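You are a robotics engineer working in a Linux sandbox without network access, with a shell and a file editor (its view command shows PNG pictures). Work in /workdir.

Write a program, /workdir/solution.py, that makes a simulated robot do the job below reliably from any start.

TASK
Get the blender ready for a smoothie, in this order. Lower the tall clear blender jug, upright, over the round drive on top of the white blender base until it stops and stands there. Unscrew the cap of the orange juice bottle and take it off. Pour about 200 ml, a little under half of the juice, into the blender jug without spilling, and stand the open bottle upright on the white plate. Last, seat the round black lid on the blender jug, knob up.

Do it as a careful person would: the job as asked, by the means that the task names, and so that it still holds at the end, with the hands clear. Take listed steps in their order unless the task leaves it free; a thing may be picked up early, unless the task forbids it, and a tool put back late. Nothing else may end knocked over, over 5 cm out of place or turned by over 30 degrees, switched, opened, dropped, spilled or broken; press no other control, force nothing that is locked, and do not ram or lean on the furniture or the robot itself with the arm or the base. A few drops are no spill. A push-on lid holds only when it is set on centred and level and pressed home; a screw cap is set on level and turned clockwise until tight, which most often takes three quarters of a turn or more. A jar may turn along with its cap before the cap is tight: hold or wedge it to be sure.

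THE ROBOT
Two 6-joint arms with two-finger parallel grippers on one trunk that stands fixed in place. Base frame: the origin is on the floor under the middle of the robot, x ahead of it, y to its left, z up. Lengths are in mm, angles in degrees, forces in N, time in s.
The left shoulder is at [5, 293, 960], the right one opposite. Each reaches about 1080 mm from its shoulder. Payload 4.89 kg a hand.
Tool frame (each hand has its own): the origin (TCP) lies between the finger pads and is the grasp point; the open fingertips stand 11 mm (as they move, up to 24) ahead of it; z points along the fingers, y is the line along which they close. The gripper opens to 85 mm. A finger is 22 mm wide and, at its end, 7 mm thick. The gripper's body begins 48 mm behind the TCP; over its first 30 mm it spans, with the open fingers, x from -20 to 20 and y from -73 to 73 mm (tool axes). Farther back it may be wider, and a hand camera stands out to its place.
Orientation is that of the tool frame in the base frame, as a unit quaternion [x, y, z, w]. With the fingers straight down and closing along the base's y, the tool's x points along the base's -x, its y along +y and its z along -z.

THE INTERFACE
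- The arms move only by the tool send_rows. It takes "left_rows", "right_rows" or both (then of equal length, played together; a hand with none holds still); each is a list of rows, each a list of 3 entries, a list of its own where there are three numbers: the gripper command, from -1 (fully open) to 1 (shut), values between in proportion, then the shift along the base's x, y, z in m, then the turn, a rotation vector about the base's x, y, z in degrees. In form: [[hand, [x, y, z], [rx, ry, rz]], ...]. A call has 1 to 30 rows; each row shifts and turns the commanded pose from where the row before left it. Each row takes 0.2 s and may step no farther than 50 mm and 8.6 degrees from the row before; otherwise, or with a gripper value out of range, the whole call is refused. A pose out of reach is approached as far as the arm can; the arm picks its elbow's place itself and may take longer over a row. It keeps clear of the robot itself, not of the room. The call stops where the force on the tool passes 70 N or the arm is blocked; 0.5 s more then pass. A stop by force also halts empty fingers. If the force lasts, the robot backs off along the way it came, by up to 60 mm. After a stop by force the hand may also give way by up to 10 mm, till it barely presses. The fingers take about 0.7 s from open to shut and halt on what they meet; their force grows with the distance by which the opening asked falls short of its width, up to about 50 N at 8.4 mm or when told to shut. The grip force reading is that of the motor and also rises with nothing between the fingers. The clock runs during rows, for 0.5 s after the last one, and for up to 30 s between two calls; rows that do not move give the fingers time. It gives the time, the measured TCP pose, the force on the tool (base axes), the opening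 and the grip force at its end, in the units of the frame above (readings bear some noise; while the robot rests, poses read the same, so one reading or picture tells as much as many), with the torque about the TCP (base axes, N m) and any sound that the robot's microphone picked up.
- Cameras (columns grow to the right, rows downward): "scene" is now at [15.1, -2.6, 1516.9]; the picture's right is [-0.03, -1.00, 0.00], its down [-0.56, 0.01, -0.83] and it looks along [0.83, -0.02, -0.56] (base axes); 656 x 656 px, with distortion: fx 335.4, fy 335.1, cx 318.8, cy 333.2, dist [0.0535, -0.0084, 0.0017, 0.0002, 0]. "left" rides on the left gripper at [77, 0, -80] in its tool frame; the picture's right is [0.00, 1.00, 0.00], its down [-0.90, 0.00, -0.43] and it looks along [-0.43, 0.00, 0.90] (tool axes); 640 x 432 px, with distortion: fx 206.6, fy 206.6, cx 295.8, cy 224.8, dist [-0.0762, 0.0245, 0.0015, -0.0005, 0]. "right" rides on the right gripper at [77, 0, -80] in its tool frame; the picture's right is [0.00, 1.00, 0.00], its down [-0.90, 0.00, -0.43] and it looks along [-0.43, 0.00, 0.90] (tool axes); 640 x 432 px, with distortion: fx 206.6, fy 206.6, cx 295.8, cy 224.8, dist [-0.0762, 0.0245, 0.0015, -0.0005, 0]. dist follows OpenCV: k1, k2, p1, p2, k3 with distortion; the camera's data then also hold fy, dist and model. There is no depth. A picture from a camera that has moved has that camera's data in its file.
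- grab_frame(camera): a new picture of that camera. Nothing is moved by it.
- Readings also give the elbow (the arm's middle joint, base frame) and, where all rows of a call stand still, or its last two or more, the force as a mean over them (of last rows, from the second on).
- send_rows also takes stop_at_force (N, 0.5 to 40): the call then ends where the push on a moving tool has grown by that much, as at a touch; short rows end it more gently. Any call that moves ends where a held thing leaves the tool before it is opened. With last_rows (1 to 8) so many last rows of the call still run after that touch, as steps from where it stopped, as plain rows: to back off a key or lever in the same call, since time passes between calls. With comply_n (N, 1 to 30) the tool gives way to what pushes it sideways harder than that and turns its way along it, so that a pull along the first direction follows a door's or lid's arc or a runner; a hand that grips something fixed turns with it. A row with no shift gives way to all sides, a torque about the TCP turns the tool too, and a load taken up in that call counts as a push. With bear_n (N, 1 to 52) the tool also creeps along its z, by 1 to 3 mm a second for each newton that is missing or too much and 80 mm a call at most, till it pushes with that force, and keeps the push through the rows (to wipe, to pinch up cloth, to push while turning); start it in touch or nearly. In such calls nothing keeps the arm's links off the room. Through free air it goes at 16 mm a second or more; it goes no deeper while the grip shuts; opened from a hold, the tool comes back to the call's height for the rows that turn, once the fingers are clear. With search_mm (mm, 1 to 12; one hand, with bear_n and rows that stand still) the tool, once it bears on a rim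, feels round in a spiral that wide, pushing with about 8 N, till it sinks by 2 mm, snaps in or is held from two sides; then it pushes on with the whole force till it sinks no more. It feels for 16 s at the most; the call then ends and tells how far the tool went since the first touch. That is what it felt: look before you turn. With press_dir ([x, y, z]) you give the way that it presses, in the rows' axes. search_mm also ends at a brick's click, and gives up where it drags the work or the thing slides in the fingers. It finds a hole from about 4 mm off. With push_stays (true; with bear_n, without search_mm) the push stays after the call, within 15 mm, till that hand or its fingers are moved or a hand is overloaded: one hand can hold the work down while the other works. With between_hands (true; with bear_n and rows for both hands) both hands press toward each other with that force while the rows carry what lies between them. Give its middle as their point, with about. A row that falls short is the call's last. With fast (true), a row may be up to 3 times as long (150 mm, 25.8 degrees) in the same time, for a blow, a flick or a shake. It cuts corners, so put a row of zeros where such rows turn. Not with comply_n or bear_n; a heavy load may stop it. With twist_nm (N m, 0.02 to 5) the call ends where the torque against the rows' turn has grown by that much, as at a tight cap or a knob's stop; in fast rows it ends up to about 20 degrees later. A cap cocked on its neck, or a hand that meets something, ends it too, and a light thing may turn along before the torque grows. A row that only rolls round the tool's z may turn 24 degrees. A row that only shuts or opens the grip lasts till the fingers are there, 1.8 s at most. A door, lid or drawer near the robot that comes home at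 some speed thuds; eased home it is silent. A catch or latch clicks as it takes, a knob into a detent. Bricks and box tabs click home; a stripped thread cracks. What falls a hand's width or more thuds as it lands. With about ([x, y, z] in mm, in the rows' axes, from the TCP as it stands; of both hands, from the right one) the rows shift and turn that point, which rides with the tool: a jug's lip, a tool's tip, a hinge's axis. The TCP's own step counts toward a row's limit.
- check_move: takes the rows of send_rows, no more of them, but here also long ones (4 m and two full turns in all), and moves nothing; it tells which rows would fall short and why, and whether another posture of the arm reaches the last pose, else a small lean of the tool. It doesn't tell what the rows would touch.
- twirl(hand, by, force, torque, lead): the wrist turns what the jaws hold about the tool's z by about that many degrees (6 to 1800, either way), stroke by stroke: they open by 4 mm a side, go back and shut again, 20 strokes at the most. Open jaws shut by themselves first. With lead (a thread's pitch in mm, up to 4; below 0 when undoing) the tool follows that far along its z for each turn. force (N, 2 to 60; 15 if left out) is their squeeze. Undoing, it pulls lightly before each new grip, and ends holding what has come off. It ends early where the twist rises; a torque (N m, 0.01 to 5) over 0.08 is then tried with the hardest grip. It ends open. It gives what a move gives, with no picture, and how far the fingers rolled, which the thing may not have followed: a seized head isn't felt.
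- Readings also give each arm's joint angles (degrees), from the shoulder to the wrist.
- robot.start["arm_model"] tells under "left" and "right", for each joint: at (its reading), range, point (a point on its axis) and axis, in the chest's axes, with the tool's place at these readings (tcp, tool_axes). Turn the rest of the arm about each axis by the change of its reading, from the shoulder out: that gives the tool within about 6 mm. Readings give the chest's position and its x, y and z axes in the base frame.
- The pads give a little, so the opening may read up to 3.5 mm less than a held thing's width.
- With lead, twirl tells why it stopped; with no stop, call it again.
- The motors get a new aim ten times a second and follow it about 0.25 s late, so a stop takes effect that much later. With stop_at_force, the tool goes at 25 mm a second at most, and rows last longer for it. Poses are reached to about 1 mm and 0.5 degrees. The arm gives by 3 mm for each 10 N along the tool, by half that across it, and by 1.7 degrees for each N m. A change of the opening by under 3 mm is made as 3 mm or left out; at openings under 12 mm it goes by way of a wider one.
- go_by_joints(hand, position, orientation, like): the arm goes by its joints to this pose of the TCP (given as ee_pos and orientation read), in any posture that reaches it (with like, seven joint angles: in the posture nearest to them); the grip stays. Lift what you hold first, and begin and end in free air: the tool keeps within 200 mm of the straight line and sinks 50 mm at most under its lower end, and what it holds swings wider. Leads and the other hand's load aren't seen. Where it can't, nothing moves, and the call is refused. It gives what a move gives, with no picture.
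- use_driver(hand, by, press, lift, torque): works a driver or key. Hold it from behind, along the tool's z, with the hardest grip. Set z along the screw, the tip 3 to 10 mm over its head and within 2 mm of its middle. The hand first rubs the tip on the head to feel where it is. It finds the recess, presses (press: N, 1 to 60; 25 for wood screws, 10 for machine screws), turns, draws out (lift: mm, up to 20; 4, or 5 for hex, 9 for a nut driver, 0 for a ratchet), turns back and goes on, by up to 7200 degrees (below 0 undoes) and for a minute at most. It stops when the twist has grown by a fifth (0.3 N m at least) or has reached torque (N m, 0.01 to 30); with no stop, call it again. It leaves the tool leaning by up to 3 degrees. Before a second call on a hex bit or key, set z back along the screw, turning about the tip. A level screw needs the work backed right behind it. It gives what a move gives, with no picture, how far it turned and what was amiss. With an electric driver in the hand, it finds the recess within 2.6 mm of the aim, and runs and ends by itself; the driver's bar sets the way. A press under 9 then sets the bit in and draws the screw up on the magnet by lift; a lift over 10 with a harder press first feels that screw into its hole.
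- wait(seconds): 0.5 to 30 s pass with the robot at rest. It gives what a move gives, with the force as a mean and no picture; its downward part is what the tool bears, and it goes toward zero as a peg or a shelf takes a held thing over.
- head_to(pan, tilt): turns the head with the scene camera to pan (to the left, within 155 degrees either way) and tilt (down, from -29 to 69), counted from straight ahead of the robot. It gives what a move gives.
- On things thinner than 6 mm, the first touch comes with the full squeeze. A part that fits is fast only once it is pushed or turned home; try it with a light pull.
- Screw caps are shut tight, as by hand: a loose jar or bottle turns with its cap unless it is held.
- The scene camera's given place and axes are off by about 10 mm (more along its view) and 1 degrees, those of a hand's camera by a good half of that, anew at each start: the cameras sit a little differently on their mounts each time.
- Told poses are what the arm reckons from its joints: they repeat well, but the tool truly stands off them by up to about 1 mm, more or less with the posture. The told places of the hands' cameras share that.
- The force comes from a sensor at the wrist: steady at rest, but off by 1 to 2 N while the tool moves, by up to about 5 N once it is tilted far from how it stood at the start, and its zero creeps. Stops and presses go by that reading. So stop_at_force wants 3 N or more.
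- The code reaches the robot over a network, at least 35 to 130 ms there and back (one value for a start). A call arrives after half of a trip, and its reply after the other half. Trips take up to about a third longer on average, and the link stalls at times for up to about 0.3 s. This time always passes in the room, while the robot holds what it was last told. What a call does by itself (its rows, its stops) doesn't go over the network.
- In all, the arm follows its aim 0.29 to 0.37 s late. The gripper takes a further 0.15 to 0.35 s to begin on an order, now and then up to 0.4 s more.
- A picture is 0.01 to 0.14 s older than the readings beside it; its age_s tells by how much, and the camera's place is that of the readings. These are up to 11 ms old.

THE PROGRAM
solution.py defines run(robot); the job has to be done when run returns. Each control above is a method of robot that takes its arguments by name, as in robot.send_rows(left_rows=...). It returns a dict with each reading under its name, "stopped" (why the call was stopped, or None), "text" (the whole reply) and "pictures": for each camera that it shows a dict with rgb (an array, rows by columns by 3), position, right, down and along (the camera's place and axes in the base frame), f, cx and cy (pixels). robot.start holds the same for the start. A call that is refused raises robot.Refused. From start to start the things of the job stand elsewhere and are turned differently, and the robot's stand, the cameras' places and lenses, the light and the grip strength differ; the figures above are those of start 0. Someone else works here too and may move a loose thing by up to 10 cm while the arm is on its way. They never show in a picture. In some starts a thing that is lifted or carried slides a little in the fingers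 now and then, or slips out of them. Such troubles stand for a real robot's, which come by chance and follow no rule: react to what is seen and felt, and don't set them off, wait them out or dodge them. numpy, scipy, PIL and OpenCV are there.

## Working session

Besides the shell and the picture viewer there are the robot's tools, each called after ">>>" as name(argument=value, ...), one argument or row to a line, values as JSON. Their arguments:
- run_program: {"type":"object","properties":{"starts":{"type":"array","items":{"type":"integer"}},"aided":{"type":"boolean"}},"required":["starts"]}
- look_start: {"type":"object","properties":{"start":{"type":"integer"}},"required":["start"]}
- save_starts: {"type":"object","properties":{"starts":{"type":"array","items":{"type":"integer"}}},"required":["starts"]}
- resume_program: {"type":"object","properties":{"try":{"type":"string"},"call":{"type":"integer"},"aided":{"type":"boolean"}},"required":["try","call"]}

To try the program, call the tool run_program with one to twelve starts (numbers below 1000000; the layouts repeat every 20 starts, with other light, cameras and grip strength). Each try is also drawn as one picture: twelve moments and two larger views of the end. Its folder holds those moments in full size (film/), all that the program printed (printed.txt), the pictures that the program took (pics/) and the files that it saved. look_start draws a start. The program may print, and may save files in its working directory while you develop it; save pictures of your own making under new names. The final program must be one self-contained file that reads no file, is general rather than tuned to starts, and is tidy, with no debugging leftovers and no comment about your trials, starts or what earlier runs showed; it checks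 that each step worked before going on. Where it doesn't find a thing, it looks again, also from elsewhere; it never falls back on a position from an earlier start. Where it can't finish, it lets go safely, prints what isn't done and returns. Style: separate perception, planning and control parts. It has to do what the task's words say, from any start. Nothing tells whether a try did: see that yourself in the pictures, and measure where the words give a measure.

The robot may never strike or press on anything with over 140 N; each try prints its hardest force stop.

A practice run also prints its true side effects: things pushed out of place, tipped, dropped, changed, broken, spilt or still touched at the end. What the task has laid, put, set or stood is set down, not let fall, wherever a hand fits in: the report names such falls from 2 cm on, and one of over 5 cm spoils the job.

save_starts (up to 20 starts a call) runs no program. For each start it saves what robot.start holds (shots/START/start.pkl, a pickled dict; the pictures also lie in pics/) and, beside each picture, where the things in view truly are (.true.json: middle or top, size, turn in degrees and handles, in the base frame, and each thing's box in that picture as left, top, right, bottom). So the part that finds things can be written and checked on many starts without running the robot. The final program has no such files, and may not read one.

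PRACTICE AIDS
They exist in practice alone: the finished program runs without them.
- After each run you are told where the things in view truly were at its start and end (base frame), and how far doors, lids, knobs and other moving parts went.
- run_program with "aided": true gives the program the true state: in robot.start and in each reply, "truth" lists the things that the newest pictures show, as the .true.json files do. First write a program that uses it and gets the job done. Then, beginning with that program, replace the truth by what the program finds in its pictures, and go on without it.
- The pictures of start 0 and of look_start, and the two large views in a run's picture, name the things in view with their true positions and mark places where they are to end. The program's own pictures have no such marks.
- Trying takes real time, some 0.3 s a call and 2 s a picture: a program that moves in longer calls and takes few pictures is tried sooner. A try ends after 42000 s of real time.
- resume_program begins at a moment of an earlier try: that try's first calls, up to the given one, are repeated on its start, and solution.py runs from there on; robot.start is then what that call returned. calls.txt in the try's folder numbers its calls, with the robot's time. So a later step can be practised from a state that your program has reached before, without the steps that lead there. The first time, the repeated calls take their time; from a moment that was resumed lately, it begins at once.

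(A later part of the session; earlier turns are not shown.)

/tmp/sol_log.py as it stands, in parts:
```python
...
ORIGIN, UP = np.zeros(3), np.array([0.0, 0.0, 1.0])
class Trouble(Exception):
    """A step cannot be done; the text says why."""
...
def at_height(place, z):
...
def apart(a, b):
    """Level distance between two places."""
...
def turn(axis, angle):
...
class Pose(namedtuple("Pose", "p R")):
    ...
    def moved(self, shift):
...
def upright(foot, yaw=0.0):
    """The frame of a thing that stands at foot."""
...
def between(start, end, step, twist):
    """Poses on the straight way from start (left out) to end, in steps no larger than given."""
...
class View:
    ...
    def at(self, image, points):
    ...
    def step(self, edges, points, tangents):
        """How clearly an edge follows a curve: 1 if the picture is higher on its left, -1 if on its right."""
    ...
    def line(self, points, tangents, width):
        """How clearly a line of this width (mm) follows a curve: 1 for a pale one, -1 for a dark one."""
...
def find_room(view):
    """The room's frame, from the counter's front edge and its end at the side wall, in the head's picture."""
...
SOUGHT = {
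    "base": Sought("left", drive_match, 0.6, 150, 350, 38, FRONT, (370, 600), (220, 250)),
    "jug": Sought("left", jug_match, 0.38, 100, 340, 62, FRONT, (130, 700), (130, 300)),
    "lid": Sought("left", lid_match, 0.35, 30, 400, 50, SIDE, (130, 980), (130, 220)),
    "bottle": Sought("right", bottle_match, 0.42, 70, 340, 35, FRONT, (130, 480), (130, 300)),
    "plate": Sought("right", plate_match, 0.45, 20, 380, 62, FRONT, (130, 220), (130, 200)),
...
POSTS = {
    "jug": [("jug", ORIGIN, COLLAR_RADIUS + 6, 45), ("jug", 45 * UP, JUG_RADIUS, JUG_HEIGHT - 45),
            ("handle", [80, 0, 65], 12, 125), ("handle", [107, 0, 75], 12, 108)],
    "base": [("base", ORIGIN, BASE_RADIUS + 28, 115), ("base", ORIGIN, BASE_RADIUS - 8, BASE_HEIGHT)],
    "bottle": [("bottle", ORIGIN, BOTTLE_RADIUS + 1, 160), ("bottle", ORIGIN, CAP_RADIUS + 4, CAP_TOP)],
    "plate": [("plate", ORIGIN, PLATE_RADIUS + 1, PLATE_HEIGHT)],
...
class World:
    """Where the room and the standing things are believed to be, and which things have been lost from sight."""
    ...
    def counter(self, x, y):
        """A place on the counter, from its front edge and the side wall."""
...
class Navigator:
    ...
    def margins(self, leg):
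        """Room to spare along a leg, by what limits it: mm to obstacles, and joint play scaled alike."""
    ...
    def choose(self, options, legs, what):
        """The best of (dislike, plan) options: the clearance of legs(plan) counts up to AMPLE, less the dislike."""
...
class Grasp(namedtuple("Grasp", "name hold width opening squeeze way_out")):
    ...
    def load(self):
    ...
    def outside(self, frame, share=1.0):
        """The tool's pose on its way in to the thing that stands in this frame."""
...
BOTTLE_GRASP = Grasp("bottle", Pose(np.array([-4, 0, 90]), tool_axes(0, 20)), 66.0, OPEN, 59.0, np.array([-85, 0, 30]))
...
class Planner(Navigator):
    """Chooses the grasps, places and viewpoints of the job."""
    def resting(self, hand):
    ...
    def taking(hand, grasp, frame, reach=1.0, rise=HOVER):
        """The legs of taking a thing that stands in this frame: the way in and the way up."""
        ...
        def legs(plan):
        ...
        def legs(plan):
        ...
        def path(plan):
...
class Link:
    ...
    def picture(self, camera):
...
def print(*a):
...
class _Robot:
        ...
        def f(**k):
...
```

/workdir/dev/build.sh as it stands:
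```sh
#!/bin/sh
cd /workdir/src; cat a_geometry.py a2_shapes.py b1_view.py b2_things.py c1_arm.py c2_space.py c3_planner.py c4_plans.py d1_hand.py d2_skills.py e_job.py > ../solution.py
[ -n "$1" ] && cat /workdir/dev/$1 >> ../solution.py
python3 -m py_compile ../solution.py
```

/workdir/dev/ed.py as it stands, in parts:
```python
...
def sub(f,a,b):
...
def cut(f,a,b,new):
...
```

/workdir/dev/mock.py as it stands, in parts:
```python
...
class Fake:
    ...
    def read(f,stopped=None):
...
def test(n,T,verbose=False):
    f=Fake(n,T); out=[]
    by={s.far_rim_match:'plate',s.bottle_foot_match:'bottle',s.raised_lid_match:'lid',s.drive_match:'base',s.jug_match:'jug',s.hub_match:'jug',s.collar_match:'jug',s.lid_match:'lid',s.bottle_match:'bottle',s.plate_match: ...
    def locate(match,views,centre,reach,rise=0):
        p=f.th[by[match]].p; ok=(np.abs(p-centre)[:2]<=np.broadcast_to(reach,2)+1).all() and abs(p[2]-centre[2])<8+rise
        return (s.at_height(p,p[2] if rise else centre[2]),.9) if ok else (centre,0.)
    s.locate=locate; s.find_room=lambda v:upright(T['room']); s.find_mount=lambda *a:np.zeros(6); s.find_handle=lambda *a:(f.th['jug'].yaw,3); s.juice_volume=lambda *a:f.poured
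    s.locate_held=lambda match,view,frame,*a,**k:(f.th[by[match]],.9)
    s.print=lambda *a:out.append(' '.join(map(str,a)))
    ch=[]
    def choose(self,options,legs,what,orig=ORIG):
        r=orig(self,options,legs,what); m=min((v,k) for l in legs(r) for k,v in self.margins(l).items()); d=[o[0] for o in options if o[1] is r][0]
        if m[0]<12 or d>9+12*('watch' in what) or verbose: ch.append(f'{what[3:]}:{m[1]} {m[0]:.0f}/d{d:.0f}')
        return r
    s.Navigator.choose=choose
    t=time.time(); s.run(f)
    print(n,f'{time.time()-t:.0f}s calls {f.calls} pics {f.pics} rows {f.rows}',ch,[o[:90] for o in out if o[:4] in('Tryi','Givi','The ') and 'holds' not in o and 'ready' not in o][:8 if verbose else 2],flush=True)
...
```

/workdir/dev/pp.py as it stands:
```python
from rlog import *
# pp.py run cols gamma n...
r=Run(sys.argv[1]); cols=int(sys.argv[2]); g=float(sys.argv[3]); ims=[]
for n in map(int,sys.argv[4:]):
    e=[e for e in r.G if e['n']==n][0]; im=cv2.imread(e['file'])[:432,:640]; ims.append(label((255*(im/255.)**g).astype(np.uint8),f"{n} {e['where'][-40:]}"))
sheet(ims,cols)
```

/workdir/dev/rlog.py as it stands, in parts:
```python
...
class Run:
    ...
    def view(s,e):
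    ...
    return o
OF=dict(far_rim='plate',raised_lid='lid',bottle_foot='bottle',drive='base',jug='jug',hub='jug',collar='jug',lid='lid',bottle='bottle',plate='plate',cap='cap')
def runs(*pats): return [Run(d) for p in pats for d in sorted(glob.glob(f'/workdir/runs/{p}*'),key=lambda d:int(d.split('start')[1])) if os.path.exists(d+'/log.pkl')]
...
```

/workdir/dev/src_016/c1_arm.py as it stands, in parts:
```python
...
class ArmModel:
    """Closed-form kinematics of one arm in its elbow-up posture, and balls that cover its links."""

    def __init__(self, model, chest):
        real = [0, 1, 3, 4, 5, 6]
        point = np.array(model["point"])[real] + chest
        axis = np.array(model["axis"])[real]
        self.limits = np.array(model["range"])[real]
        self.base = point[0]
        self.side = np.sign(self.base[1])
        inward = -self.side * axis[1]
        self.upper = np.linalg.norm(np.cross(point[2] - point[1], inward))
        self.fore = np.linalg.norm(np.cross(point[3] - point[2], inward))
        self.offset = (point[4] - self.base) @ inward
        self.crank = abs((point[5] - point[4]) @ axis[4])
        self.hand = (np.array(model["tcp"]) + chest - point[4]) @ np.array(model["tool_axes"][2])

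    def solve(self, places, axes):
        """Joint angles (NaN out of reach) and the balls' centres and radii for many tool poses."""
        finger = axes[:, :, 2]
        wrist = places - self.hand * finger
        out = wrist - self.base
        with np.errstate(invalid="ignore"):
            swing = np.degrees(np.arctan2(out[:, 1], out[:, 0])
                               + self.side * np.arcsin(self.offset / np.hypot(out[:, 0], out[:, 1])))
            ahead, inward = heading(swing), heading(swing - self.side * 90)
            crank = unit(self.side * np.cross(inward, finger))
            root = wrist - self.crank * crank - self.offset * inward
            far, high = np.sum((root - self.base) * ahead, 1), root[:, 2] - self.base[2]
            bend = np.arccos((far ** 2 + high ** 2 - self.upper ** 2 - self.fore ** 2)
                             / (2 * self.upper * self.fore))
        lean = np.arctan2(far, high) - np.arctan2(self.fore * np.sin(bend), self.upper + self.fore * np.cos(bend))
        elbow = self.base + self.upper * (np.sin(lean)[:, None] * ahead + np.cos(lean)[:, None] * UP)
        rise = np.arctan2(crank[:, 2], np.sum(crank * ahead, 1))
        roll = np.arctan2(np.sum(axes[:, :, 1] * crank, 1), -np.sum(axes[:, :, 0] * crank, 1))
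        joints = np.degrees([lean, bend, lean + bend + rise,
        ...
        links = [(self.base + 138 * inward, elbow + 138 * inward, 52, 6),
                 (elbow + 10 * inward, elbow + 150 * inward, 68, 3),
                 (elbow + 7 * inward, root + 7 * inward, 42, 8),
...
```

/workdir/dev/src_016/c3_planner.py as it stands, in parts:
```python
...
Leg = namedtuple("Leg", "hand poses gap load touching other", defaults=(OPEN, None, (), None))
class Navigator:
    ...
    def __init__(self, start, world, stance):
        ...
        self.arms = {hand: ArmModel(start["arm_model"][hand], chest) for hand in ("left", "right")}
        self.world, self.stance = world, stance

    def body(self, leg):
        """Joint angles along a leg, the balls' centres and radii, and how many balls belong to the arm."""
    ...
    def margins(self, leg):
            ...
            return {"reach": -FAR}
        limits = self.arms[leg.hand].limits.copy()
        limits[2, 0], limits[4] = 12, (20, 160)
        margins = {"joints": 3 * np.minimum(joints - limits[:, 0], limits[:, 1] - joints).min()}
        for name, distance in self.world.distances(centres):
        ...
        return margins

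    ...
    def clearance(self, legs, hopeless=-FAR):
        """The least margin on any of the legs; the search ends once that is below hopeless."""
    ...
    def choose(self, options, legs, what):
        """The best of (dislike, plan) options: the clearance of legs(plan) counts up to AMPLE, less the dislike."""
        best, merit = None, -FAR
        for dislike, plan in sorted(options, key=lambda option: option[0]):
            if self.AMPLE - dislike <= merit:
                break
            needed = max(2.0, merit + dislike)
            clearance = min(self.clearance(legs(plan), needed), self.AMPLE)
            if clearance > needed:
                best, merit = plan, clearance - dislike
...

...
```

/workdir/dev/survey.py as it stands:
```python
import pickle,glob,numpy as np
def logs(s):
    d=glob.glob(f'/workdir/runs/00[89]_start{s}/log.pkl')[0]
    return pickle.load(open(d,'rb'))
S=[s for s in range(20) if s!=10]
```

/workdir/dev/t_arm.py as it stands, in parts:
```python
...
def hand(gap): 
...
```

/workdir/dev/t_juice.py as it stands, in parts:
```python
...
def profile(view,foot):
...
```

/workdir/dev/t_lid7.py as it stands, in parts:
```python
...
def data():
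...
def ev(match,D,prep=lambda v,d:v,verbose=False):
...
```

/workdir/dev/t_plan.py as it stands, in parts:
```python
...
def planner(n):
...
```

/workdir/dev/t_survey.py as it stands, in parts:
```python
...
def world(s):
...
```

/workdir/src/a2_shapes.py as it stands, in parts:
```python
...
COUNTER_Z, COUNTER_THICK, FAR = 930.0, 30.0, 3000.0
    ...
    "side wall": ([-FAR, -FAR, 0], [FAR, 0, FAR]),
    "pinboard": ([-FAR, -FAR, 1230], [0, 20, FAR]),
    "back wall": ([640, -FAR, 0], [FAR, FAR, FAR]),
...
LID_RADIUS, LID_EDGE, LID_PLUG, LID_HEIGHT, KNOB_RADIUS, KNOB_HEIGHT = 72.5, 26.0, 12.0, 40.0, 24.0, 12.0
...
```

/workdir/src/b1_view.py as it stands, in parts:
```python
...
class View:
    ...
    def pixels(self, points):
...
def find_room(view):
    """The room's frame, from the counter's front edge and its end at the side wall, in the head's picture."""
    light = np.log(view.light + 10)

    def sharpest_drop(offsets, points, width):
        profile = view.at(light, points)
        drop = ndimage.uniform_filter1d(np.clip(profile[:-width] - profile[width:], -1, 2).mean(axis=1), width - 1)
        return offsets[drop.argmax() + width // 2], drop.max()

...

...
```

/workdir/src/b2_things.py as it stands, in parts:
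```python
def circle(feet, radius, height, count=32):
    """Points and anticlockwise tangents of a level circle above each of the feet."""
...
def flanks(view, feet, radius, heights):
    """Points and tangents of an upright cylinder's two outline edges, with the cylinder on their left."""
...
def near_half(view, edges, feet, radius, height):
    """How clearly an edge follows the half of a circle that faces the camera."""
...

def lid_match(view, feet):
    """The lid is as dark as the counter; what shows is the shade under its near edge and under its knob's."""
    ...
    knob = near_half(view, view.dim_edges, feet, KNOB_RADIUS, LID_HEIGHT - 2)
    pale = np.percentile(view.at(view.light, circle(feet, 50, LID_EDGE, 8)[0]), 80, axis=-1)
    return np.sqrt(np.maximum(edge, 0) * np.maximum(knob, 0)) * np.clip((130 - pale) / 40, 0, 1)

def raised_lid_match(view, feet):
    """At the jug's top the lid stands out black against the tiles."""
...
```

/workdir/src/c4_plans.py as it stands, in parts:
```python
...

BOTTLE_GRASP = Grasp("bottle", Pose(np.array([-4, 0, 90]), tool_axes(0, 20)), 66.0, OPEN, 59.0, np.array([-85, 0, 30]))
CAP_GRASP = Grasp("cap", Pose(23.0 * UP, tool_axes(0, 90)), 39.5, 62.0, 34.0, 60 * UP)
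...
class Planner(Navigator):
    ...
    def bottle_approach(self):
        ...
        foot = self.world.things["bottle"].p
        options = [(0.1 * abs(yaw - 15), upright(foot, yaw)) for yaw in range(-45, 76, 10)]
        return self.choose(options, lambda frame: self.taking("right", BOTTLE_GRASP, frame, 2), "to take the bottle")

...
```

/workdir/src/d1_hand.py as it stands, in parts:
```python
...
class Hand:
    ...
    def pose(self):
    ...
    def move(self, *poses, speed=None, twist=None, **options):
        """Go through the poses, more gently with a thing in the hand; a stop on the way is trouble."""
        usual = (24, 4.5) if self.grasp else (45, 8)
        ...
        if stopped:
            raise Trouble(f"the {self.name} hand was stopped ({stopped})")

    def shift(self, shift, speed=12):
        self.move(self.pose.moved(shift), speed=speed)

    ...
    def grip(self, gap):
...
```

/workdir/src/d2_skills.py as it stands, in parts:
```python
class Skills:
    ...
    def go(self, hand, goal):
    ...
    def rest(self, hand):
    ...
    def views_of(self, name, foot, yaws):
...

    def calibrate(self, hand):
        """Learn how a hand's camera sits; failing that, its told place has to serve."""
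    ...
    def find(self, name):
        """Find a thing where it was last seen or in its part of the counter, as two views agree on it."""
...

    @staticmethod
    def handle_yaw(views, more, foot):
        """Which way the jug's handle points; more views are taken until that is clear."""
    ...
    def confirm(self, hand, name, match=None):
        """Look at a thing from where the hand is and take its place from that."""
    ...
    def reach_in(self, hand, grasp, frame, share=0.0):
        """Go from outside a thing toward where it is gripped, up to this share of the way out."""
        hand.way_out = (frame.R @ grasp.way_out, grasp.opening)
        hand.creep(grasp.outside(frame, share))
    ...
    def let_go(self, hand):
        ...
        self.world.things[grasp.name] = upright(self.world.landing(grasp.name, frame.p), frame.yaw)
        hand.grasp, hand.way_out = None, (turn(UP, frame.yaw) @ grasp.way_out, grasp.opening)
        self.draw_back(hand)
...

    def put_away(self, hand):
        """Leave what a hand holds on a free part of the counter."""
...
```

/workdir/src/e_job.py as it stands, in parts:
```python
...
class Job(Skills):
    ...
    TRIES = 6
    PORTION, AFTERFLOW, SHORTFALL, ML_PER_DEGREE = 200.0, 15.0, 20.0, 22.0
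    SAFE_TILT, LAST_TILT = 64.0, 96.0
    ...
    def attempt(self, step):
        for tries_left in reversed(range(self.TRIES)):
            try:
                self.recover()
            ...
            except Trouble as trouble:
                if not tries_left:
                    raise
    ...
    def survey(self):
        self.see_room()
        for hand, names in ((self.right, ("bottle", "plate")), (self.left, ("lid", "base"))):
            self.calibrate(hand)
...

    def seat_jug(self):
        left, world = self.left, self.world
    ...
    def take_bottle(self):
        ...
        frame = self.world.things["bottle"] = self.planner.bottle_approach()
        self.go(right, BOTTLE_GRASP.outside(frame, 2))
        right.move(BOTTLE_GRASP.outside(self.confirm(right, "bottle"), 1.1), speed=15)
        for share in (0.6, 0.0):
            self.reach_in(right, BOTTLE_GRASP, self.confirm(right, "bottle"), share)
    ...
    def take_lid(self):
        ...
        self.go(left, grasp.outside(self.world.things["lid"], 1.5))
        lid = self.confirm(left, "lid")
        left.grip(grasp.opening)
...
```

```bash
cd /workdir/dev; cp -r ../src src_017; python3 - <<'E'
from ed import *
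sub('c3_planner.py',"        limits[2, 0], limits[4] = 12, (20, 160)\n","")
sub('c3_planner.py',"        limits = self.arms[leg.hand].limits.copy()\n","        limits = self.arms[leg.hand].limits\n")
sub('c1_arm.py','''        self.limits = np.array(model["range"])[real]
''','''        self.limits = np.array(model["range"])[real]
        self.limits[2], self.limits[4] = self.ELBOW_RANGE, self.WRIST_RANGE
''')
sub('c1_arm.py','''cover its links."""

''','''cover its links."""

    # Beyond these angles the arm is stretched out or folds onto itself.
    ELBOW_RANGE, WRIST_RANGE = (12, 159), (20, 145)

''')
sub('c1_arm.py',"(elbow + 10 * inward, elbow + 150 * inward, 68, 3)","(elbow - 15 * inward, elbow + 150 * inward, 70, 3)")
sub('a2_shapes.py',"[0, 20, FAR]","[0, 32, FAR]")
sub('c3_planner.py','''        self.world, self.stance = world, stance
''','''        self.world, self.stance = world, stance
        self.scatter, self.chance = 0.0, np.random.default_rng(0)
''')
cut('c3_planner.py','''        """The best of (dislike, plan) options''','''            if self.AMPLE''','''        """The best of (dislike, plan) options: the clearance of legs(plan) counts up to AMPLE, less the dislike.

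        With scatter, the dislikes are shaken by up to that much, so that a plan that failed is not tried over again.
        """
        options = [(dislike + self.scatter * self.chance.random(), plan) for dislike, plan in options]
        best, merit = None, -FAR
        for dislike, plan in sorted(options, key=lambda option: option[0]):
''')
sub('d1_hand.py','''            raise Trouble(f"the {self.name} hand was stopped ({stopped})")
''','''            raise Trouble(f"the {self.name} hand was stopped ({stopped})")
        if len(between(self.pose, poses[-1], 14, 5)) > 1:
            raise Trouble(f"the {self.name} hand fell short of its aim")
''')
sub('d1_hand.py',"a stop on the way is trouble","not to arrive is trouble")
sub('d2_skills.py',"hand.way_out = (frame.R @ grasp.way_out, grasp.opening)","hand.way_out = (grasp.outside(frame), grasp.opening)")
sub('d2_skills.py',"hand.grasp, hand.way_out = None, (turn(UP, frame.yaw) @ grasp.way_out, grasp.opening)","hand.grasp, hand.way_out = None, (hand.pose.moved(turn(UP, frame.yaw) @ grasp.way_out), grasp.opening)")
cut('d2_skills.py','''    @staticmethod
    def draw_back''','    def put_away','''    def draw_back(self, hand):
        (outside, opening), hand.way_out = hand.way_out, None
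        hand.grip(opening)
        if self.planner.clearance([Leg(hand.name, [outside], opening, None, (*POSTS, "handle"))]) > -10:
            hand.move(outside, speed=9)

''')
sub('b2_things.py','''def raised_lid_match''','''def close_lid_match(view, feet):
    """From close by, the lid's rounded edge shows as a pale line and its knob's side as a black band."""
    gleam = np.maximum(view.line(*circle(feet, LID_RADIUS - 1, LID_EDGE - 1.5, 48), 2.5), 0).mean(axis=-1)
    edge = gleam + 0.6 * near_half(view, view.dim_edges, feet, LID_RADIUS, LID_EDGE - 3.5)
    top, bottom = (near_half(view, view.dim_edges, feet, KNOB_RADIUS, LID_HEIGHT - down) for down in (3.5, 11.5))
    sides = view.step(view.dim_edges, *flanks(view, feet, KNOB_RADIUS - 1, LID_HEIGHT - np.array([4, 7, 10])))
    knob = 0.5 * (top - bottom) - 0.4 * sides.mean(axis=-1)
    return np.sqrt(np.maximum(edge, 0) * np.maximum(knob, 0)) * lid_darkness(view, feet)


def raised_lid_match''')
cut('b2_things.py','''    pale = np.percentile''','def close_lid_match','''    return np.sqrt(np.maximum(edge, 0) * np.maximum(knob, 0)) * lid_darkness(view, feet)


''')
sub('b2_things.py','''def lid_match(view, feet):''','''def lid_darkness(view, feet):
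    pale = np.percentile(view.at(view.light, circle(feet, 50, LID_EDGE, 8)[0]), 80, axis=-1)
    return np.clip((130 - pale) / 40, 0, 1)


def lid_match(view, feet):''')
s=open('e_job.py').read().replace('self.confirm(left, "lid")','self.confirm(left, "lid", close_lid_match)'); open('e_job.py','w').write(s)
sub('e_job.py','''        for tries_left in reversed(range(self.TRIES)):
            try:''','''        for failures in range(self.TRIES):
            self.planner.scatter = 3.0 * max(failures - 1, 0)
            try:''')
sub('e_job.py',"if not tries_left:","if failures == self.TRIES - 1:")
sub('e_job.py',"200.0, 15.0, 20.0, 22.0","200.0, 22.0, 20.0, 22.0")
E
cd /workdir/dev; sed -i "s/by={s.far_rim/by={s.close_lid_match:'lid',s.far_rim/" mock.py; sed -i "s/OF=dict(far_rim/OF=dict(close_lid='lid',far_rim/" rlog.py; ./build.sh; cd ..; (python3 dev/mock.py rand 3 > /tmp/r1.txt 2>&1 &); python3 dev/mock.py | cut -c1-250; sleep 5; cut -c1-250 /tmp/r1.txt | grep -v "\[\] \[\]"; cd dev; python3 -c "
from t_lid7 import *
ev(close_lid_match,[d for d in data() if d[4]<300])"
```

```text
0 7s calls 91 pics 33 rows 391 ['take the bottle:pinboard 8/d2', 'take the bottle:pinboard 8/d2', 'take the bottle:pinboard 8/d2', 'take the bottle:pinboard 8/d2', 'take the bottle:pinboard 8/d2', 'take the bottle:pinboard 8/d2'] ['Trying again: ther
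1 2s calls 164 pics 49 rows 822 [] []
2 7s calls 171 pics 49 rows 883 [] []
3 6s calls 168 pics 49 rows 864 [] []
4 1s calls 166 pics 49 rows 848 [] []
5 18s calls 188 pics 52 rows 949 [] ['Trying again: there is no clear way for the right hand.', 'Trying again: there is no clear way to take the bottle.']
6 4s calls 168 pics 49 rows 844 [] []
7 7s calls 99 pics 33 rows 451 [] ['Trying again: there is no clear way to take the bottle.', 'Trying again: there is no clear way to take the bottle.']
8 2s calls 165 pics 49 rows 833 [] []
9 6s calls 90 pics 33 rows 360 ['take the bottle:joints 9/d1', 'take the bottle:joints 9/d1', 'take the bottle:joints 9/d1', 'take the bottle:joints 9/d1', 'take the bottle:joints 9/d1', 'take the bottle:joints 9/d1'] ['Trying again: there is no clea
11 2s calls 167 pics 49 rows 834 [] []
12 2s calls 174 pics 50 rows 878 ['take the bottle:pinboard 7/d2', 'unscrew the cap:other arm 22/d17'] []
13 5s calls 169 pics 49 rows 865 [] []
14 15s calls 186 pics 52 rows 933 [] ['Trying again: there is no clear way for the right hand.', 'Trying again: there is no clear way to take the bottle.']
15 2s calls 168 pics 49 rows 833 [] []
16 6s calls 95 pics 33 rows 395 ['take the jug:base 34/d9'] ['Trying again: there is no clear way to take the bottle.', 'Trying again: there is no clear way to take the bottle.']
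17 4s calls 92 pics 33 rows 386 [] ['Trying again: there is no clear way to take the bottle.', 'Trying again: there is no clear way to take the bottle.']
18 17s calls 94 pics 33 rows 421 [] ['Trying again: there is no clear way to take the bottle.', 'Trying again: there is no clear way to take the bottle.']
19 3s calls 168 pics 49 rows 852 [] []
base [873.  42.] 0 7s calls 91 pics 33 rows 393 ['take the bottle:pinboard 8/d2', 'take the bottle:pinboard 8/d2', 'take the bottle:pinboard 8/d2', 'take the bottle:pinboard 8/d2', 'take the bottle:pinboard 8/d2', 'take the bottle:pinboard 8/d2'] ['T
bottle [ 549. -127.] 4 2s calls 163 pics 49 rows 846 ['take the jug:base 34/d9'] []
bottle [560. -88.] 5 18s calls 188 pics 52 rows 940 [] ['Trying again: there is no clear way for the right hand.', 'Trying again: there is no clear way to take the bottle.']
lid [528. 271.] 7 8s calls 99 pics 33 rows 445 [] ['Trying again: there is no clear way to take the bottle.', 'Trying again: there is no clear way to take the bottle.']
jug [509. 109.] 9 6s calls 90 pics 33 rows 352 ['take the bottle:joints 9/d1', 'take the bottle:joints 9/d1', 'take the bottle:joints 9/d1', 'take the bottle:joints 9/d1', 'take the bottle:joints 9/d1', 'take the bottle:joints 9/d1'] ['Trying again: 
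bottle [ 588. -168.] 12 1s calls 171 pics 50 rows 863 ['unscrew the cap:other arm 22/d16'] []
base [860.   9.] 13 6s calls 169 pics 49 rows 884 ['take the lid:cupboard 28/d9'] []
lid [564. 343.] 14 15s calls 186 pics 52 rows 923 [] ['Trying again: there is no clear way for the right hand.', 'Trying again: there is no clear way to take the bottle.']
bottle [ 618. -118.] 15 2s calls 174 pics 50 rows 875 ['unscrew the cap:other arm 22/d16'] []
plate [ 494. -388.] 16 7s calls 96 pics 33 rows 406 ['take the jug:base 34/d11'] ['Trying again: there is no clear way to take the bottle.', 'Trying again: there is no clear way to take the bottle.']
base [737.  97.] 17 4s calls 92 pics 33 rows 385 [] ['Trying again: there is no clear way to take the bottle.', 'Trying again: there is no clear way to take the bottle.']
n14 err 1.4/2.7 fit 0.36/0.48 riv 0.24 ratio 0.45/0.67 | n10 err 1.6/2.9 fit 0.41/0.46 riv 0.30 ratio 0.47/0.71 | n19 err 1.6/3.1 fit 0.31/0.40 riv 0.31 ratio 0.65/0.82
```

```bash
cd /workdir/dev; cat > t_app.py <<'E'
from lib import *
D=pickle.load(open('layouts.pkl','rb'))
def setup(n,T=None):
    T=T or D[n]; st=pickle.load(open(f'/workdir/shots/{n}/start.pkl','rb')); W=World(); W.room=upright(T['room']); W.surveyed=True
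    W.things=dict(base=upright(T['base']),jug=upright(T['base']+150*UP,40),bottle=upright(T['bottle']),plate=upright(T['plate']),lid=upright(T['lid']))
    now={}; N=Planner(st,W,lambda h:Leg(h,[now[h]])); now.update({h:N.resting(h) for h in('left','right')}); return N,W,now
def worst(N,legs):
    v,k=min((v,k) for l in legs for k,v in N.margins(l).items()); return f'{k[:4]}{v:.0f}'
if __name__=='__main__':
  for n in (0,5,7,9,12,16,17,18):
    N,W,now=setup(n); f=W.things['bottle'].p; print(n,W.room.p[:2],f[:2])
    for reach in (2,1.2,0.01):
        print('   ',reach,' '.join('%d:%s'%(y,worst(N,N.taking('right',BOTTLE_GRASP,upright(f,y),reach))) for y in range(-15,76,10)))
E
python3 t_app.py
```

```text
0 [ 460. -586.] [ 509. -180.]
    2 -15:join-26 -5:pinb8 5:pinb-32 15:own -24 25:reac-3000 35:reac-3000 45:mast-86 55:pinb-29 65:pinb-56 75:side-99
    1.2 -15:join-1 -5:join36 5:join14 15:join-5 25:own -21 35:own -18 45:join1 55:join0 65:side-16 75:side-50
    0.01 -15:join34 -5:bott49 5:join42 15:join32 25:join26 35:join25 45:join28 55:join22 65:join4 75:join1
5 [ 480. -562.] [524. -12.]
    2 -15:join-40 -5:join-20 5:join15 15:pinb36 25:pinb-1 35:pinb-4 45:join8 55:join17 65:join3 75:side-0
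    1.2 -15:join-29 -5:join-1 5:join37 15:bott49 25:join48 35:pinb35 45:pinb27 55:pinb25 65:pinb24 75:join4
    0.01 -15:join-6 -5:join26 5:bott49 15:bott49 25:bott49 35:bott49 45:bott49 55:bott49 65:pinb44 75:join28
7 [ 438. -662.] [ 456. -249.]
    2 -15:join-29 -5:pinb-16 5:own -42 15:reac-3000 25:reac-3000 35:reac-3000 45:mast-75 55:mast-1 65:pinb-47 75:pinb-69
    1.2 -15:join4 -5:join-2 5:own -41 15:reac-3000 25:reac-3000 35:reac-3000 45:mast-75 55:mast-1 65:pinb-8 75:pinb-40
    0.01 -15:join29 -5:join14 5:join0 15:join-11 25:own -17 35:own -19 45:join-6 55:join0 65:join5 75:join18
9 [ 422. -626.] [460. -98.]
    2 -15:join-43 -5:join-27 5:join9 15:pinb-1 25:own -19 35:reac-3000 45:reac-3000 55:mast-94 65:mast-11 75:pinb-18
    1.2 -15:join-31 -5:join-3 5:join39 15:join17 25:join-2 35:own -15 45:own -16 55:join1 65:join0 75:join0
    0.01 -15:join-3 -5:join32 5:bott49 15:join45 25:join35 35:join29 45:join27 55:join30 65:join25 75:join5
12 [ 460. -616.] [ 520. -237.]
    2 -15:join-8 -5:pinb7 5:own -16 15:reac-3000 25:reac-3000 35:mast-115 45:mast-38 55:pinb-47 65:side-73 75:side-117
    1.2 -15:join23 -5:join17 5:join-4 15:own -29 25:aire-37 35:mast-65 45:mast-27 55:join0 65:side-31 75:side-67
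    0.01 -15:bott49 -5:join40 5:join29 15:join21 25:join18 35:join19 45:join24 55:join6 65:join0 75:pinb5
16 [ 408. -568.] [ 496. -147.]
    2 -15:join-34 -5:join-5 5:pinb-35 15:pinb-57 25:reac-3000 35:reac-3000 45:mast-112 55:mast-38 65:pinb-53 75:side-88
    1.2 -15:join-14 -5:join24 5:join25 15:join4 25:join-11 35:own -19 45:join-5 55:join0 65:side-8 75:side-41
    0.01 -15:join20 -5:bott49 5:bott49 15:join38 25:join31 35:join28 45:plat25 55:plat11 65:plat6 75:join0
17 [ 466. -572.] [ 505. -131.]
    2 -15:join-34 -5:join-5 5:pinb-12 15:pinb-45 25:aire-47 35:reac-3000 45:mast-113 55:mast-40 65:pinb-46 75:side-74
    1.2 -15:join-15 -5:join21 5:join33 15:join13 25:join-2 35:join-8 45:join-3 55:join3 65:join0 75:side-27
    0.01 -15:join17 -5:bott49 5:bott49 15:join47 25:join39 35:join36 45:pinb32 55:pinb27 65:join16 75:join1
18 [ 410. -578.] [ 506. -124.]
    2 -15:join-34 -5:join-7 5:pinb0 15:pinb-36 25:own -22 35:reac-3000 45:mast-92 55:mast-39 65:pinb-43 75:side-62
    1.2 -15:join-16 -5:join20 5:join36 15:join16 25:join1 35:join-6 45:join-2 55:join5 65:join0 75:side-16
    0.01 -15:join15 -5:bott49 5:bott49 15:bott49 25:join42 35:join38 45:join39 55:pinb34 65:join18 75:join2
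```

```bash
cd /workdir/dev; cat > t_app2.py <<'E'
from t_app import *
for wo,reach in (([-85,0,30],1.1),([-80,0,55],1.1),([-75,0,70],1.1)):
  G=BOTTLE_GRASP._replace(way_out=np.array(wo)); print(wo)
  for n in (0,7,9,12,16,17):
    N,W,now=setup(n); f=W.things['bottle'].p
    print('   ',n,' '.join('%d:%s'%(y,worst(N,N.taking('right',G,upright(f,y),reach))) for y in range(-20,21,5)))
print({n:np.round(T['bottle'][:2]-T['room'][:2]).tolist() for n,T in D.items()})
E
python3 t_app2.py
```

```text
[-85, 0, 30]
    0 -20:join-15 -15:join2 -10:join22 -5:join37 0:join26 5:join16 10:join6 15:join-2 20:join-9
    7 -20:join-11 -15:join9 -10:join10 -5:join-1 0:join-13 5:own -39 10:aire-101 15:reac-3000 20:reac-3000
    9 -20:join-38 -15:join-29 -10:join-16 -5:join-0 0:join19 5:join40 10:join29 15:join19 20:join9
    12 -20:join5 -15:join26 -10:join28 -5:join18 0:join8 5:join-2 10:join-11 15:own -22 20:own -31
    16 -20:join-25 -15:join-11 -10:join6 -5:join27 0:join36 5:join26 10:join16 15:join7 20:join-1
    17 -20:join-26 -15:join-12 -10:join5 -5:join25 0:join45 5:join34 10:join25 15:join15 20:join7
[-80, 0, 55]
    0 -20:join-13 -15:join4 -10:join24 -5:pinb42 0:pinb30 5:pinb22 10:join15 15:join7 20:join1
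    7 -20:join-8 -15:join11 -10:join16 -5:join6 0:join-4 5:aire-20 10:aire-85 15:reac-3000 20:reac-3000
    9 -20:join-37 -15:join-28 -10:join-15 -5:join2 0:join21 5:join44 10:join36 15:join26 20:join18
    12 -20:join8 -15:join29 -10:join35 -5:join25 0:join16 5:join7 10:join-0 15:join-6 20:join-8
    16 -20:join-23 -15:join-9 -10:join8 -5:join29 0:pinb24 5:pinb11 10:pinb2 15:pinb-1 20:pinb7
    17 -20:join-24 -15:join-10 -10:join7 -5:join27 0:pinb41 5:pinb27 10:pinb16 15:pinb10 20:pinb11
[-75, 0, 70]
    0 -20:join-11 -15:join6 -10:join26 -5:pinb31 0:pinb20 5:pinb14 10:pinb14 15:join14 20:join9
    7 -20:join-6 -15:join14 -10:join19 -5:join10 0:join1 5:aire-26 10:aire-71 15:reac-3000 20:reac-3000
    9 -20:join-36 -15:join-26 -10:join-13 -5:join4 0:join23 5:join46 10:join41 15:join32 20:join24
    12 -20:join10 -15:join31 -10:join39 -5:join30 0:join21 5:join13 10:join7 15:join2 20:join-0
    16 -20:join-22 -15:join-7 -10:join11 -5:pinb26 0:pinb13 5:pinb1 10:pinb-7 15:pinb-7 20:pinb3
    17 -20:join-23 -15:join-9 -10:join9 -5:join29 0:pinb30 5:pinb17 10:pinb7 15:pinb2 20:pinb5
{0: [49.0, 406.0], 1: [69.0, 554.0], 2: [83.0, 549.0], 3: [102.0, 509.0], 4: [90.0, 571.0], 5: [44.0, 550.0], 6: [49.0, 469.0], 7: [18.0, 413.0], 8: [107.0, 511.0], 9: [38.0, 528.0], 11: [77.0, 475.0], 12: [60.0, 379.0], 13: [40.0, 588.0], 14: [102.0, 484.0], 15: [96.0, 436.0], 16: [88.0, 421.0], 17: [39.0, 441.0], 18: [96.0, 454.0], 19: [100.0, 507.0]}
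```

```bash
cd /workdir/dev; cat > t_room2.py <<'E'
from rlog import *
import json
D=pickle.load(open('layouts.pkl','rb'))
names={}
for n,T in D.items():
    t={x['name']:x for f in glob.glob(f'/workdir/shots/{n}/pics/*.true.json') for x in (lambda j:j if isinstance(j,list) else j.get('things',j))(json.load(open(f)))}
    sw=t.get('sandwich press switch'); bb=t.get('bread bin lid'); ck=t.get('cereal beaker')
    print(n,np.round(T['room'][:2]),[np.round(np.array(x['centre'][:2])-T['room'][:2]).tolist() if x else None for x in (sw,ck,bb)])
E
python3 t_room2.py; python3 - <<'E'
import sys; sys.path.insert(0,'/workdir/dev')
from rlog import *
for r in runs('017'):
    e=r.G[0]; room=find_room(r.view(e)); T={t['name']:t for g in r.G for t in g['read']['truth']}; print(r.name,np.array(T['sandwich press switch']['centre'][:2])-room.p[:2], [np.round(g['pose'][0]) for g in r.G[1:2]])
E
python3 pp.py 017_start7 3 0.8 6 9 15 18 22 31
```

```text
0 [ 460. -586.] [None, None, None]
1 [ 470. -624.] [None, None, None]
2 [ 512. -554.] [None, None, None]
3 [ 510. -554.] [None, None, None]
4 [ 474. -612.] [None, None, None]
5 [ 480. -562.] [None, None, None]
6 [ 482. -590.] [None, None, None]
7 [ 438. -662.] [None, None, None]
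8 [ 404. -618.] [None, None, None]
9 [ 422. -626.] [None, None, None]
11 [ 458. -586.] [None, None, None]
12 [ 460. -616.] [None, None, None]
13 [ 474. -650.] [None, None, None]
14 [ 486. -564.] [None, None, None]
15 [ 476. -574.] [None, None, None]
16 [ 408. -568.] [None, None, None]
17 [ 466. -572.] [None, None, None]
18 [ 410. -578.] [None, None, None]
19 [ 512. -570.] [None, None, None]
017_start3 [209. 822.] [array([ 630., -220., 1350.])]
017_start7 [179. 868.] [array([ 560., -220., 1350.])]
017_start12 [213. 822.] [array([ 576., -220., 1350.])]
017_start16 [213. 818.] [array([ 526., -220., 1350.])]
017_start21 [209. 838.] [array([ 580., -220., 1350.])]
017_start26 [181. 828.] [array([ 608., -220., 1350.])]
```

View /workdir/view/m.png

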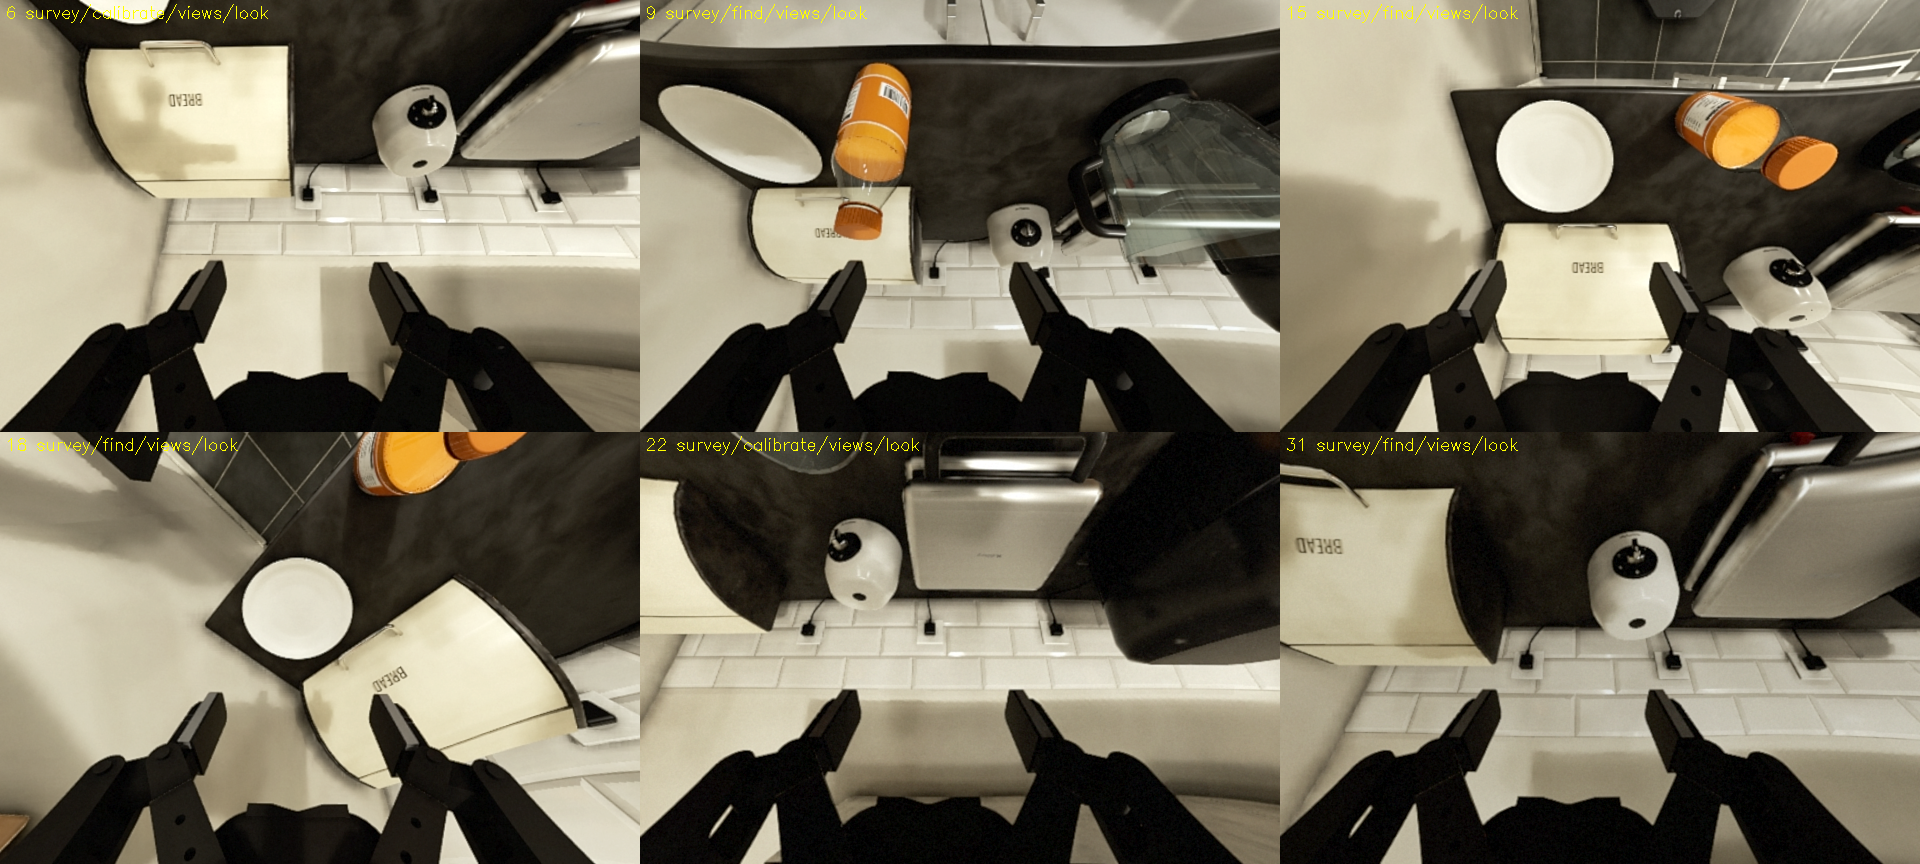

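```bash
cd /workdir/dev; cat > t_room3.py <<'E'
from rlog import *
for r in runs('014','015','016','017'):
    T={t['name']:t for g in r.G for t in g['read']['truth']}; sw=np.array(T['sandwich press switch']['centre'][:2]); o=[]
    for e in r.G[:6]:
        if e['args']['camera']!='left':
            room=find_room(r.view(e)); o.append((np.round(sw-room.p[:2]).astype(int).tolist() if room else None))
    print(r.name,*o,np.round(r.view(r.G[4]).pose.p-at_height(sw-[209,820],0)))
E
python3 t_room3.py; cat room.py | head -20
```

```text
014_start1 [203, 872] None [199, 840] None [197, 844] None [ -43.  166. 1284.]
014_start6 [185, 850] None [199, 840] None [197, 844] None [ -31.  194. 1295.]
015_start1 [201, 872] None [199, 842] None [197, 846] None [ -42.  166. 1285.]
015_start6 [185, 850] None [199, 840] None [197, 844] None [ -31.  194. 1294.]
016_start2 [201, 816] None [199, 846] None [197, 846] None [-157.  224. 1306.]
016_start3 [209, 822] None [199, 844] None [197, 844] None [-108.  217. 1245.]
016_start16 [213, 818] None None None [199, 844] None [ -46.  225. 1286.]
017_start3 [209, 822] None [199, 844] None [197, 844] None [-109.  216. 1246.]
017_start7 [179, 868] None [199, 846] [199, 852] [197, 846] None [ -21.  172. 1290.]
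017_start12 [213, 822] None [199, 846] [197, 852] [197, 846] None [ -58.  219. 1291.]
017_start16 [213, 818] None None None [197, 844] None [ -46.  225. 1285.]
017_start21 [209, 838] None [197, 842] None [197, 846] None [ -42.  198. 1283.]
017_start26 [181, 828] None [197, 844] None [197, 846] None [ -80.  208. 1235.]
from ov import *
import os
def sample(cam,img,P):
    uv=cam.proj(P.reshape(-1,3)).astype(np.float32)
    from scipy.ndimage import map_coordinates
    return map_coordinates(img,uv[:,::-1].T,order=1,mode='nearest').reshape(P.shape[:-1])
def find_room(cam):
    g=np.log(cam.rgb.mean(2)+10)
    best=(-9,)
    t=np.arange(-400,500,15.)
    for a in np.arange(-25,25,.5):
        X=np.array([np.cos(np.radians(a)),np.sin(np.radians(a)),0]); Y=np.cross([0,0,1],X)
        d=np.arange(300,700,2.)
        P=d[:,None,None]*X+t[None,:,None]*Y+[0,0,900]
        v=sample(cam,g,P); s=np.clip(v[:-6]-v[6:],-1,2).mean(1); s=np.convolve(s,np.ones(5)/5,'same'); i=s.argmax()
        if s[i]>best[0]: best=(s[i],a,d[i+3],X,Y)
    _,a,d,X,Y=best
    e=np.arange(-900,-400,2.); P=e[:,None,None]*Y+(d+np.arange(20,240,6.))[None,:,None]*X+[0,0,930]
    v=sample(cam,g,P); s=np.clip(v[:-4]-v[4:],-1,1.5).mean(1); s=np.convolve(s,np.ones(3)/3,'same'); i=s.argmax()
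    return a,d,e[i+2],best[0],s[i],X,Y
```

```bash
cd /workdir/dev; python3 - <<'E'
from ed import *
sub('c1_arm.py',"(elbow - 15 * inward, elbow + 150 * inward, 70, 3)","(elbow, elbow + 150 * inward, 68, 3)")
sub('a2_shapes.py',"[0, 32, FAR]","[0, 25, FAR]")
sub('b1_view.py',"and its end at the side wall, in the head's picture.","and its end at the side wall; None if not seen.")
cut('b1_view.py',"        profile = view.at(light, points)","        return offsets[drop",'''        profile = view.read(light, view.pixels(points), np.nan)
        drops = np.clip(profile[:-width] - profile[width:], -1, 2)
        drop = np.nansum(drops, axis=1) / np.maximum(np.isfinite(drops).sum(axis=1), points.shape[1] / 3)
        drop = ndimage.uniform_filter1d(drop, width - 1)
''')
sub('d2_skills.py','''    def calibrate(self, hand):''','''    def measure_room(self):
        """A hand's camera, once calibrated, places the counter's corner more exactly than the head's does."""
        for view in self.views_of("plate", self.world.counter(*SOUGHT["plate"].middle), (0, 20, -15)):
            room = find_room(view)
            if room and apart(room.p, self.world.room.p) < 90:
                self.world.room = room
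                return

    def calibrate(self, hand):''')
cut('e_job.py','''        for hand, names in ((self.right''','''    def seat_jug''','''        self.calibrate(self.right)
        self.measure_room()
        self.find("plate")
        self.find("bottle")
        self.rest(self.right)
        self.calibrate(self.left)
        self.find("lid")
        self.find("base")
        self.rest(self.left)

''')
sub('c4_plans.py','np.array([-85, 0, 30]))','np.array([-82, 0, 45]))')
sub('c4_plans.py','for yaw in range(-45, 76, 10)]\n        return self.choose(options, lambda frame: self.taking("right", BOTTLE_GRASP, frame, 2), "to take the bottle")','for yaw in range(-45, 76, 5)]\n        return self.choose(options, lambda frame: self.taking("right", BOTTLE_GRASP, frame, 1.15),\n                           "to take the bottle")')
sub('e_job.py','''        self.go(right, BOTTLE_GRASP.outside(frame, 2))
        right.move(BOTTLE_GRASP.outside(self.confirm(right, "bottle"), 1.1), speed=15)
''','''        self.go(right, BOTTLE_GRASP.outside(frame, 1.15))
''')
E
cat survey.py | head -20; python3 - <<'E'
from lib import *
D=pickle.load(open('layouts.pkl','rb'))
LL=logs() if callable(logs) else logs
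print(type(LL), list(LL)[:3] if isinstance(LL,dict) else len(LL))
E
cat > /tmp/p.py <<'E'
import re
s=open('/workdir/src/b1_view.py').read()
E
sed -i 's/o.append((np.round/o.append((np.round/' t_room3.py; python3 t_room3.py
```

```text
import pickle,glob,numpy as np
def logs(s):
    d=glob.glob(f'/workdir/runs/00[89]_start{s}/log.pkl')[0]
    return pickle.load(open(d,'rb'))
S=[s for s in range(20) if s!=10]
014_start1 [203, 872] None [199, 840] None [197, 844] [197, 844] [ -43.  166. 1284.]
014_start6 [185, 850] None [199, 840] None [197, 844] [197, 842] [ -31.  194. 1295.]
015_start1 [201, 872] None [199, 842] None [197, 846] [197, 844] [ -42.  166. 1285.]
015_start6 [185, 850] None [199, 840] None [197, 844] [197, 842] [ -31.  194. 1294.]
016_start2 [201, 816] None [199, 846] None [197, 846] [197, 850] [-157.  224. 1306.]
016_start3 [209, 822] None [199, 844] None [197, 844] [195, 846] [-108.  217. 1245.]
016_start16 [213, 818] None [199, 842] None [199, 844] [195, 846] [ -46.  225. 1286.]
017_start3 [209, 822] None [199, 844] None [197, 844] [195, 846] [-109.  216. 1246.]
017_start7 [179, 868] None [199, 846] [199, 852] [197, 846] None [ -21.  172. 1290.]
017_start12 [213, 822] None [199, 846] [197, 852] [197, 846] [191, 846] [ -58.  219. 1291.]
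017_start16 [213, 818] None [199, 844] None [197, 844] [195, 846] [ -46.  225. 1285.]
017_start21 [209, 838] None [197, 844] None [197, 846] [197, 844] [ -42.  198. 1283.]
017_start26 [181, 828] None [199, 844] None [197, 846] [195, 846] [ -80.  208. 1235.]Traceback (most recent call last):
  File "<stdin>", line 3, in <module>
TypeError: logs() missing 1 required positional argument: 's'
```

```bash
cd /workdir/dev; python3 - <<'E'
from lib import *
D=pickle.load(open('layouts.pkl','rb'))
for n in D:
    T={t['name']:t for e in logs(n) for t in e['truth']}
    sw=np.array(T['sandwich press switch']['centre']); D[n]['room']=at_height(sw-[197,845,0],0)
    if n==7:
        for k,t in T.items(): print(k,np.round(np.array(t['centre'])-D[n]['room']).tolist(),t.get('size'),t.get('yaw'))
print({n:np.round(T['room'][:2]).tolist() for n,T in D.items()})
pickle.dump(D,open('layouts.pkl','wb'))
E
./build.sh; cd ..; (python3 dev/mock.py rand 3 > /tmp/r1.txt 2>&1 &); python3 dev/mock.py | cut -c1-250; sleep 5; cut -c1-250 /tmp/r1.txt | grep -v "\[\] \[\]"
```

```text
blender jug [72.0, 721.0, 1033.0] [190.0, 136.0, 205.0] -80.0
blender [404.0, 685.0, 1005.0] [170.0, 170.0, 150.0] -80.0
orange juice bottle [34.0, 386.0, 1029.0] [72.0, 72.0, 198.0] 95.0
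side plate [112.0, 156.0, 940.0] [200.0, 197.0, 20.0] 15.0
blender lid [94.0, 982.0, 949.0] [148.0, 144.0, 39.0] -74.0
lid [34.0, 386.0, 1123.0] [40.0, 40.0, 16.0] 95.0
sandwich press plate [311.0, 955.0, 1023.0] None None
sandwich press switch [197.0, 845.0, 958.0] None None
blender drive [404.0, 685.0, 1076.0] None None
blender speed dial [313.0, 668.0, 1015.0] None None
sandwich press [334.0, 955.0, 964.0] [300.0, 263.0, 67.0] -90.0
cereal beaker [88.0, 1155.0, 985.0] [80.0, 78.0, 110.0] 90.0
air fryer timer dial [146.0, 1310.0, 1160.0] None None
air fryer temperature dial [146.0, 1400.0, 1160.0] None None
bread bin lid [313.0, 215.0, 1046.0] None None
{0: [472.0, -585.0], 1: [472.0, -585.0], 2: [522.0, -585.0], 3: [522.0, -585.0], 4: [472.0, -585.0], 5: [472.0, -585.0], 6: [472.0, -585.0], 7: [422.0, -635.0], 8: [422.0, -635.0], 9: [422.0, -635.0], 11: [472.0, -585.0], 12: [472.0, -635.0], 13: [472.0, -635.0], 14: [472.0, -585.0], 15: [472.0, -585.0], 16: [422.0, -585.0], 17: [472.0, -585.0], 18: [422.0, -585.0], 19: [522.0, -585.0]}
0 2s calls 164 pics 49 rows 829 [] []
1 1s calls 165 pics 49 rows 832 [] []
2 1s calls 166 pics 49 rows 839 [] []
3 1s calls 164 pics 49 rows 829 [] []
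4 1s calls 167 pics 49 rows 847 [] []
5 1s calls 167 pics 49 rows 833 [] []
6 2s calls 164 pics 49 rows 820 [] []
7 2s calls 173 pics 50 rows 892 ['unscrew the cap:other arm 22/d18'] []
8 1s calls 165 pics 49 rows 830 [] []
9 2s calls 166 pics 49 rows 843 [] []
11 2s calls 164 pics 49 rows 813 [] []
12 1s calls 176 pics 50 rows 883 ['unscrew the cap:other arm 22/d17'] []
13 8s calls 93 pics 42 rows 316 [] ['Trying again: there is no clear way for the right hand.', 'Trying again: there is no clear way for the right hand.']
14 1s calls 164 pics 49 rows 824 [] []
15 1s calls 164 pics 49 rows 818 [] []
16 2s calls 167 pics 49 rows 850 [] []
17 3s calls 166 pics 49 rows 826 [] []
18 2s calls 166 pics 49 rows 821 [] []
19 1s calls 164 pics 49 rows 825 [] []
base [935.  54.] 4 1s calls 167 pics 49 rows 858 ['take the jug:base 34/d10', 'take the lid:cupboard 7/d6', 'seat the lid:cupboard 7/d0'] []
lid [482. 271.] 7 2s calls 173 pics 50 rows 884 ['unscrew the cap:other arm 22/d18', 'take the lid:cupboard 27/d9'] []
bottle [ 521. -324.] 12 1s calls 172 pics 50 rows 864 ['unscrew the cap:other arm 22/d19'] []
base [802. -40.] 13 8s calls 93 pics 42 rows 316 [] ['Trying again: there is no clear way for the right hand.', 'Trying again: there is no clear way for the right hand.']
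```

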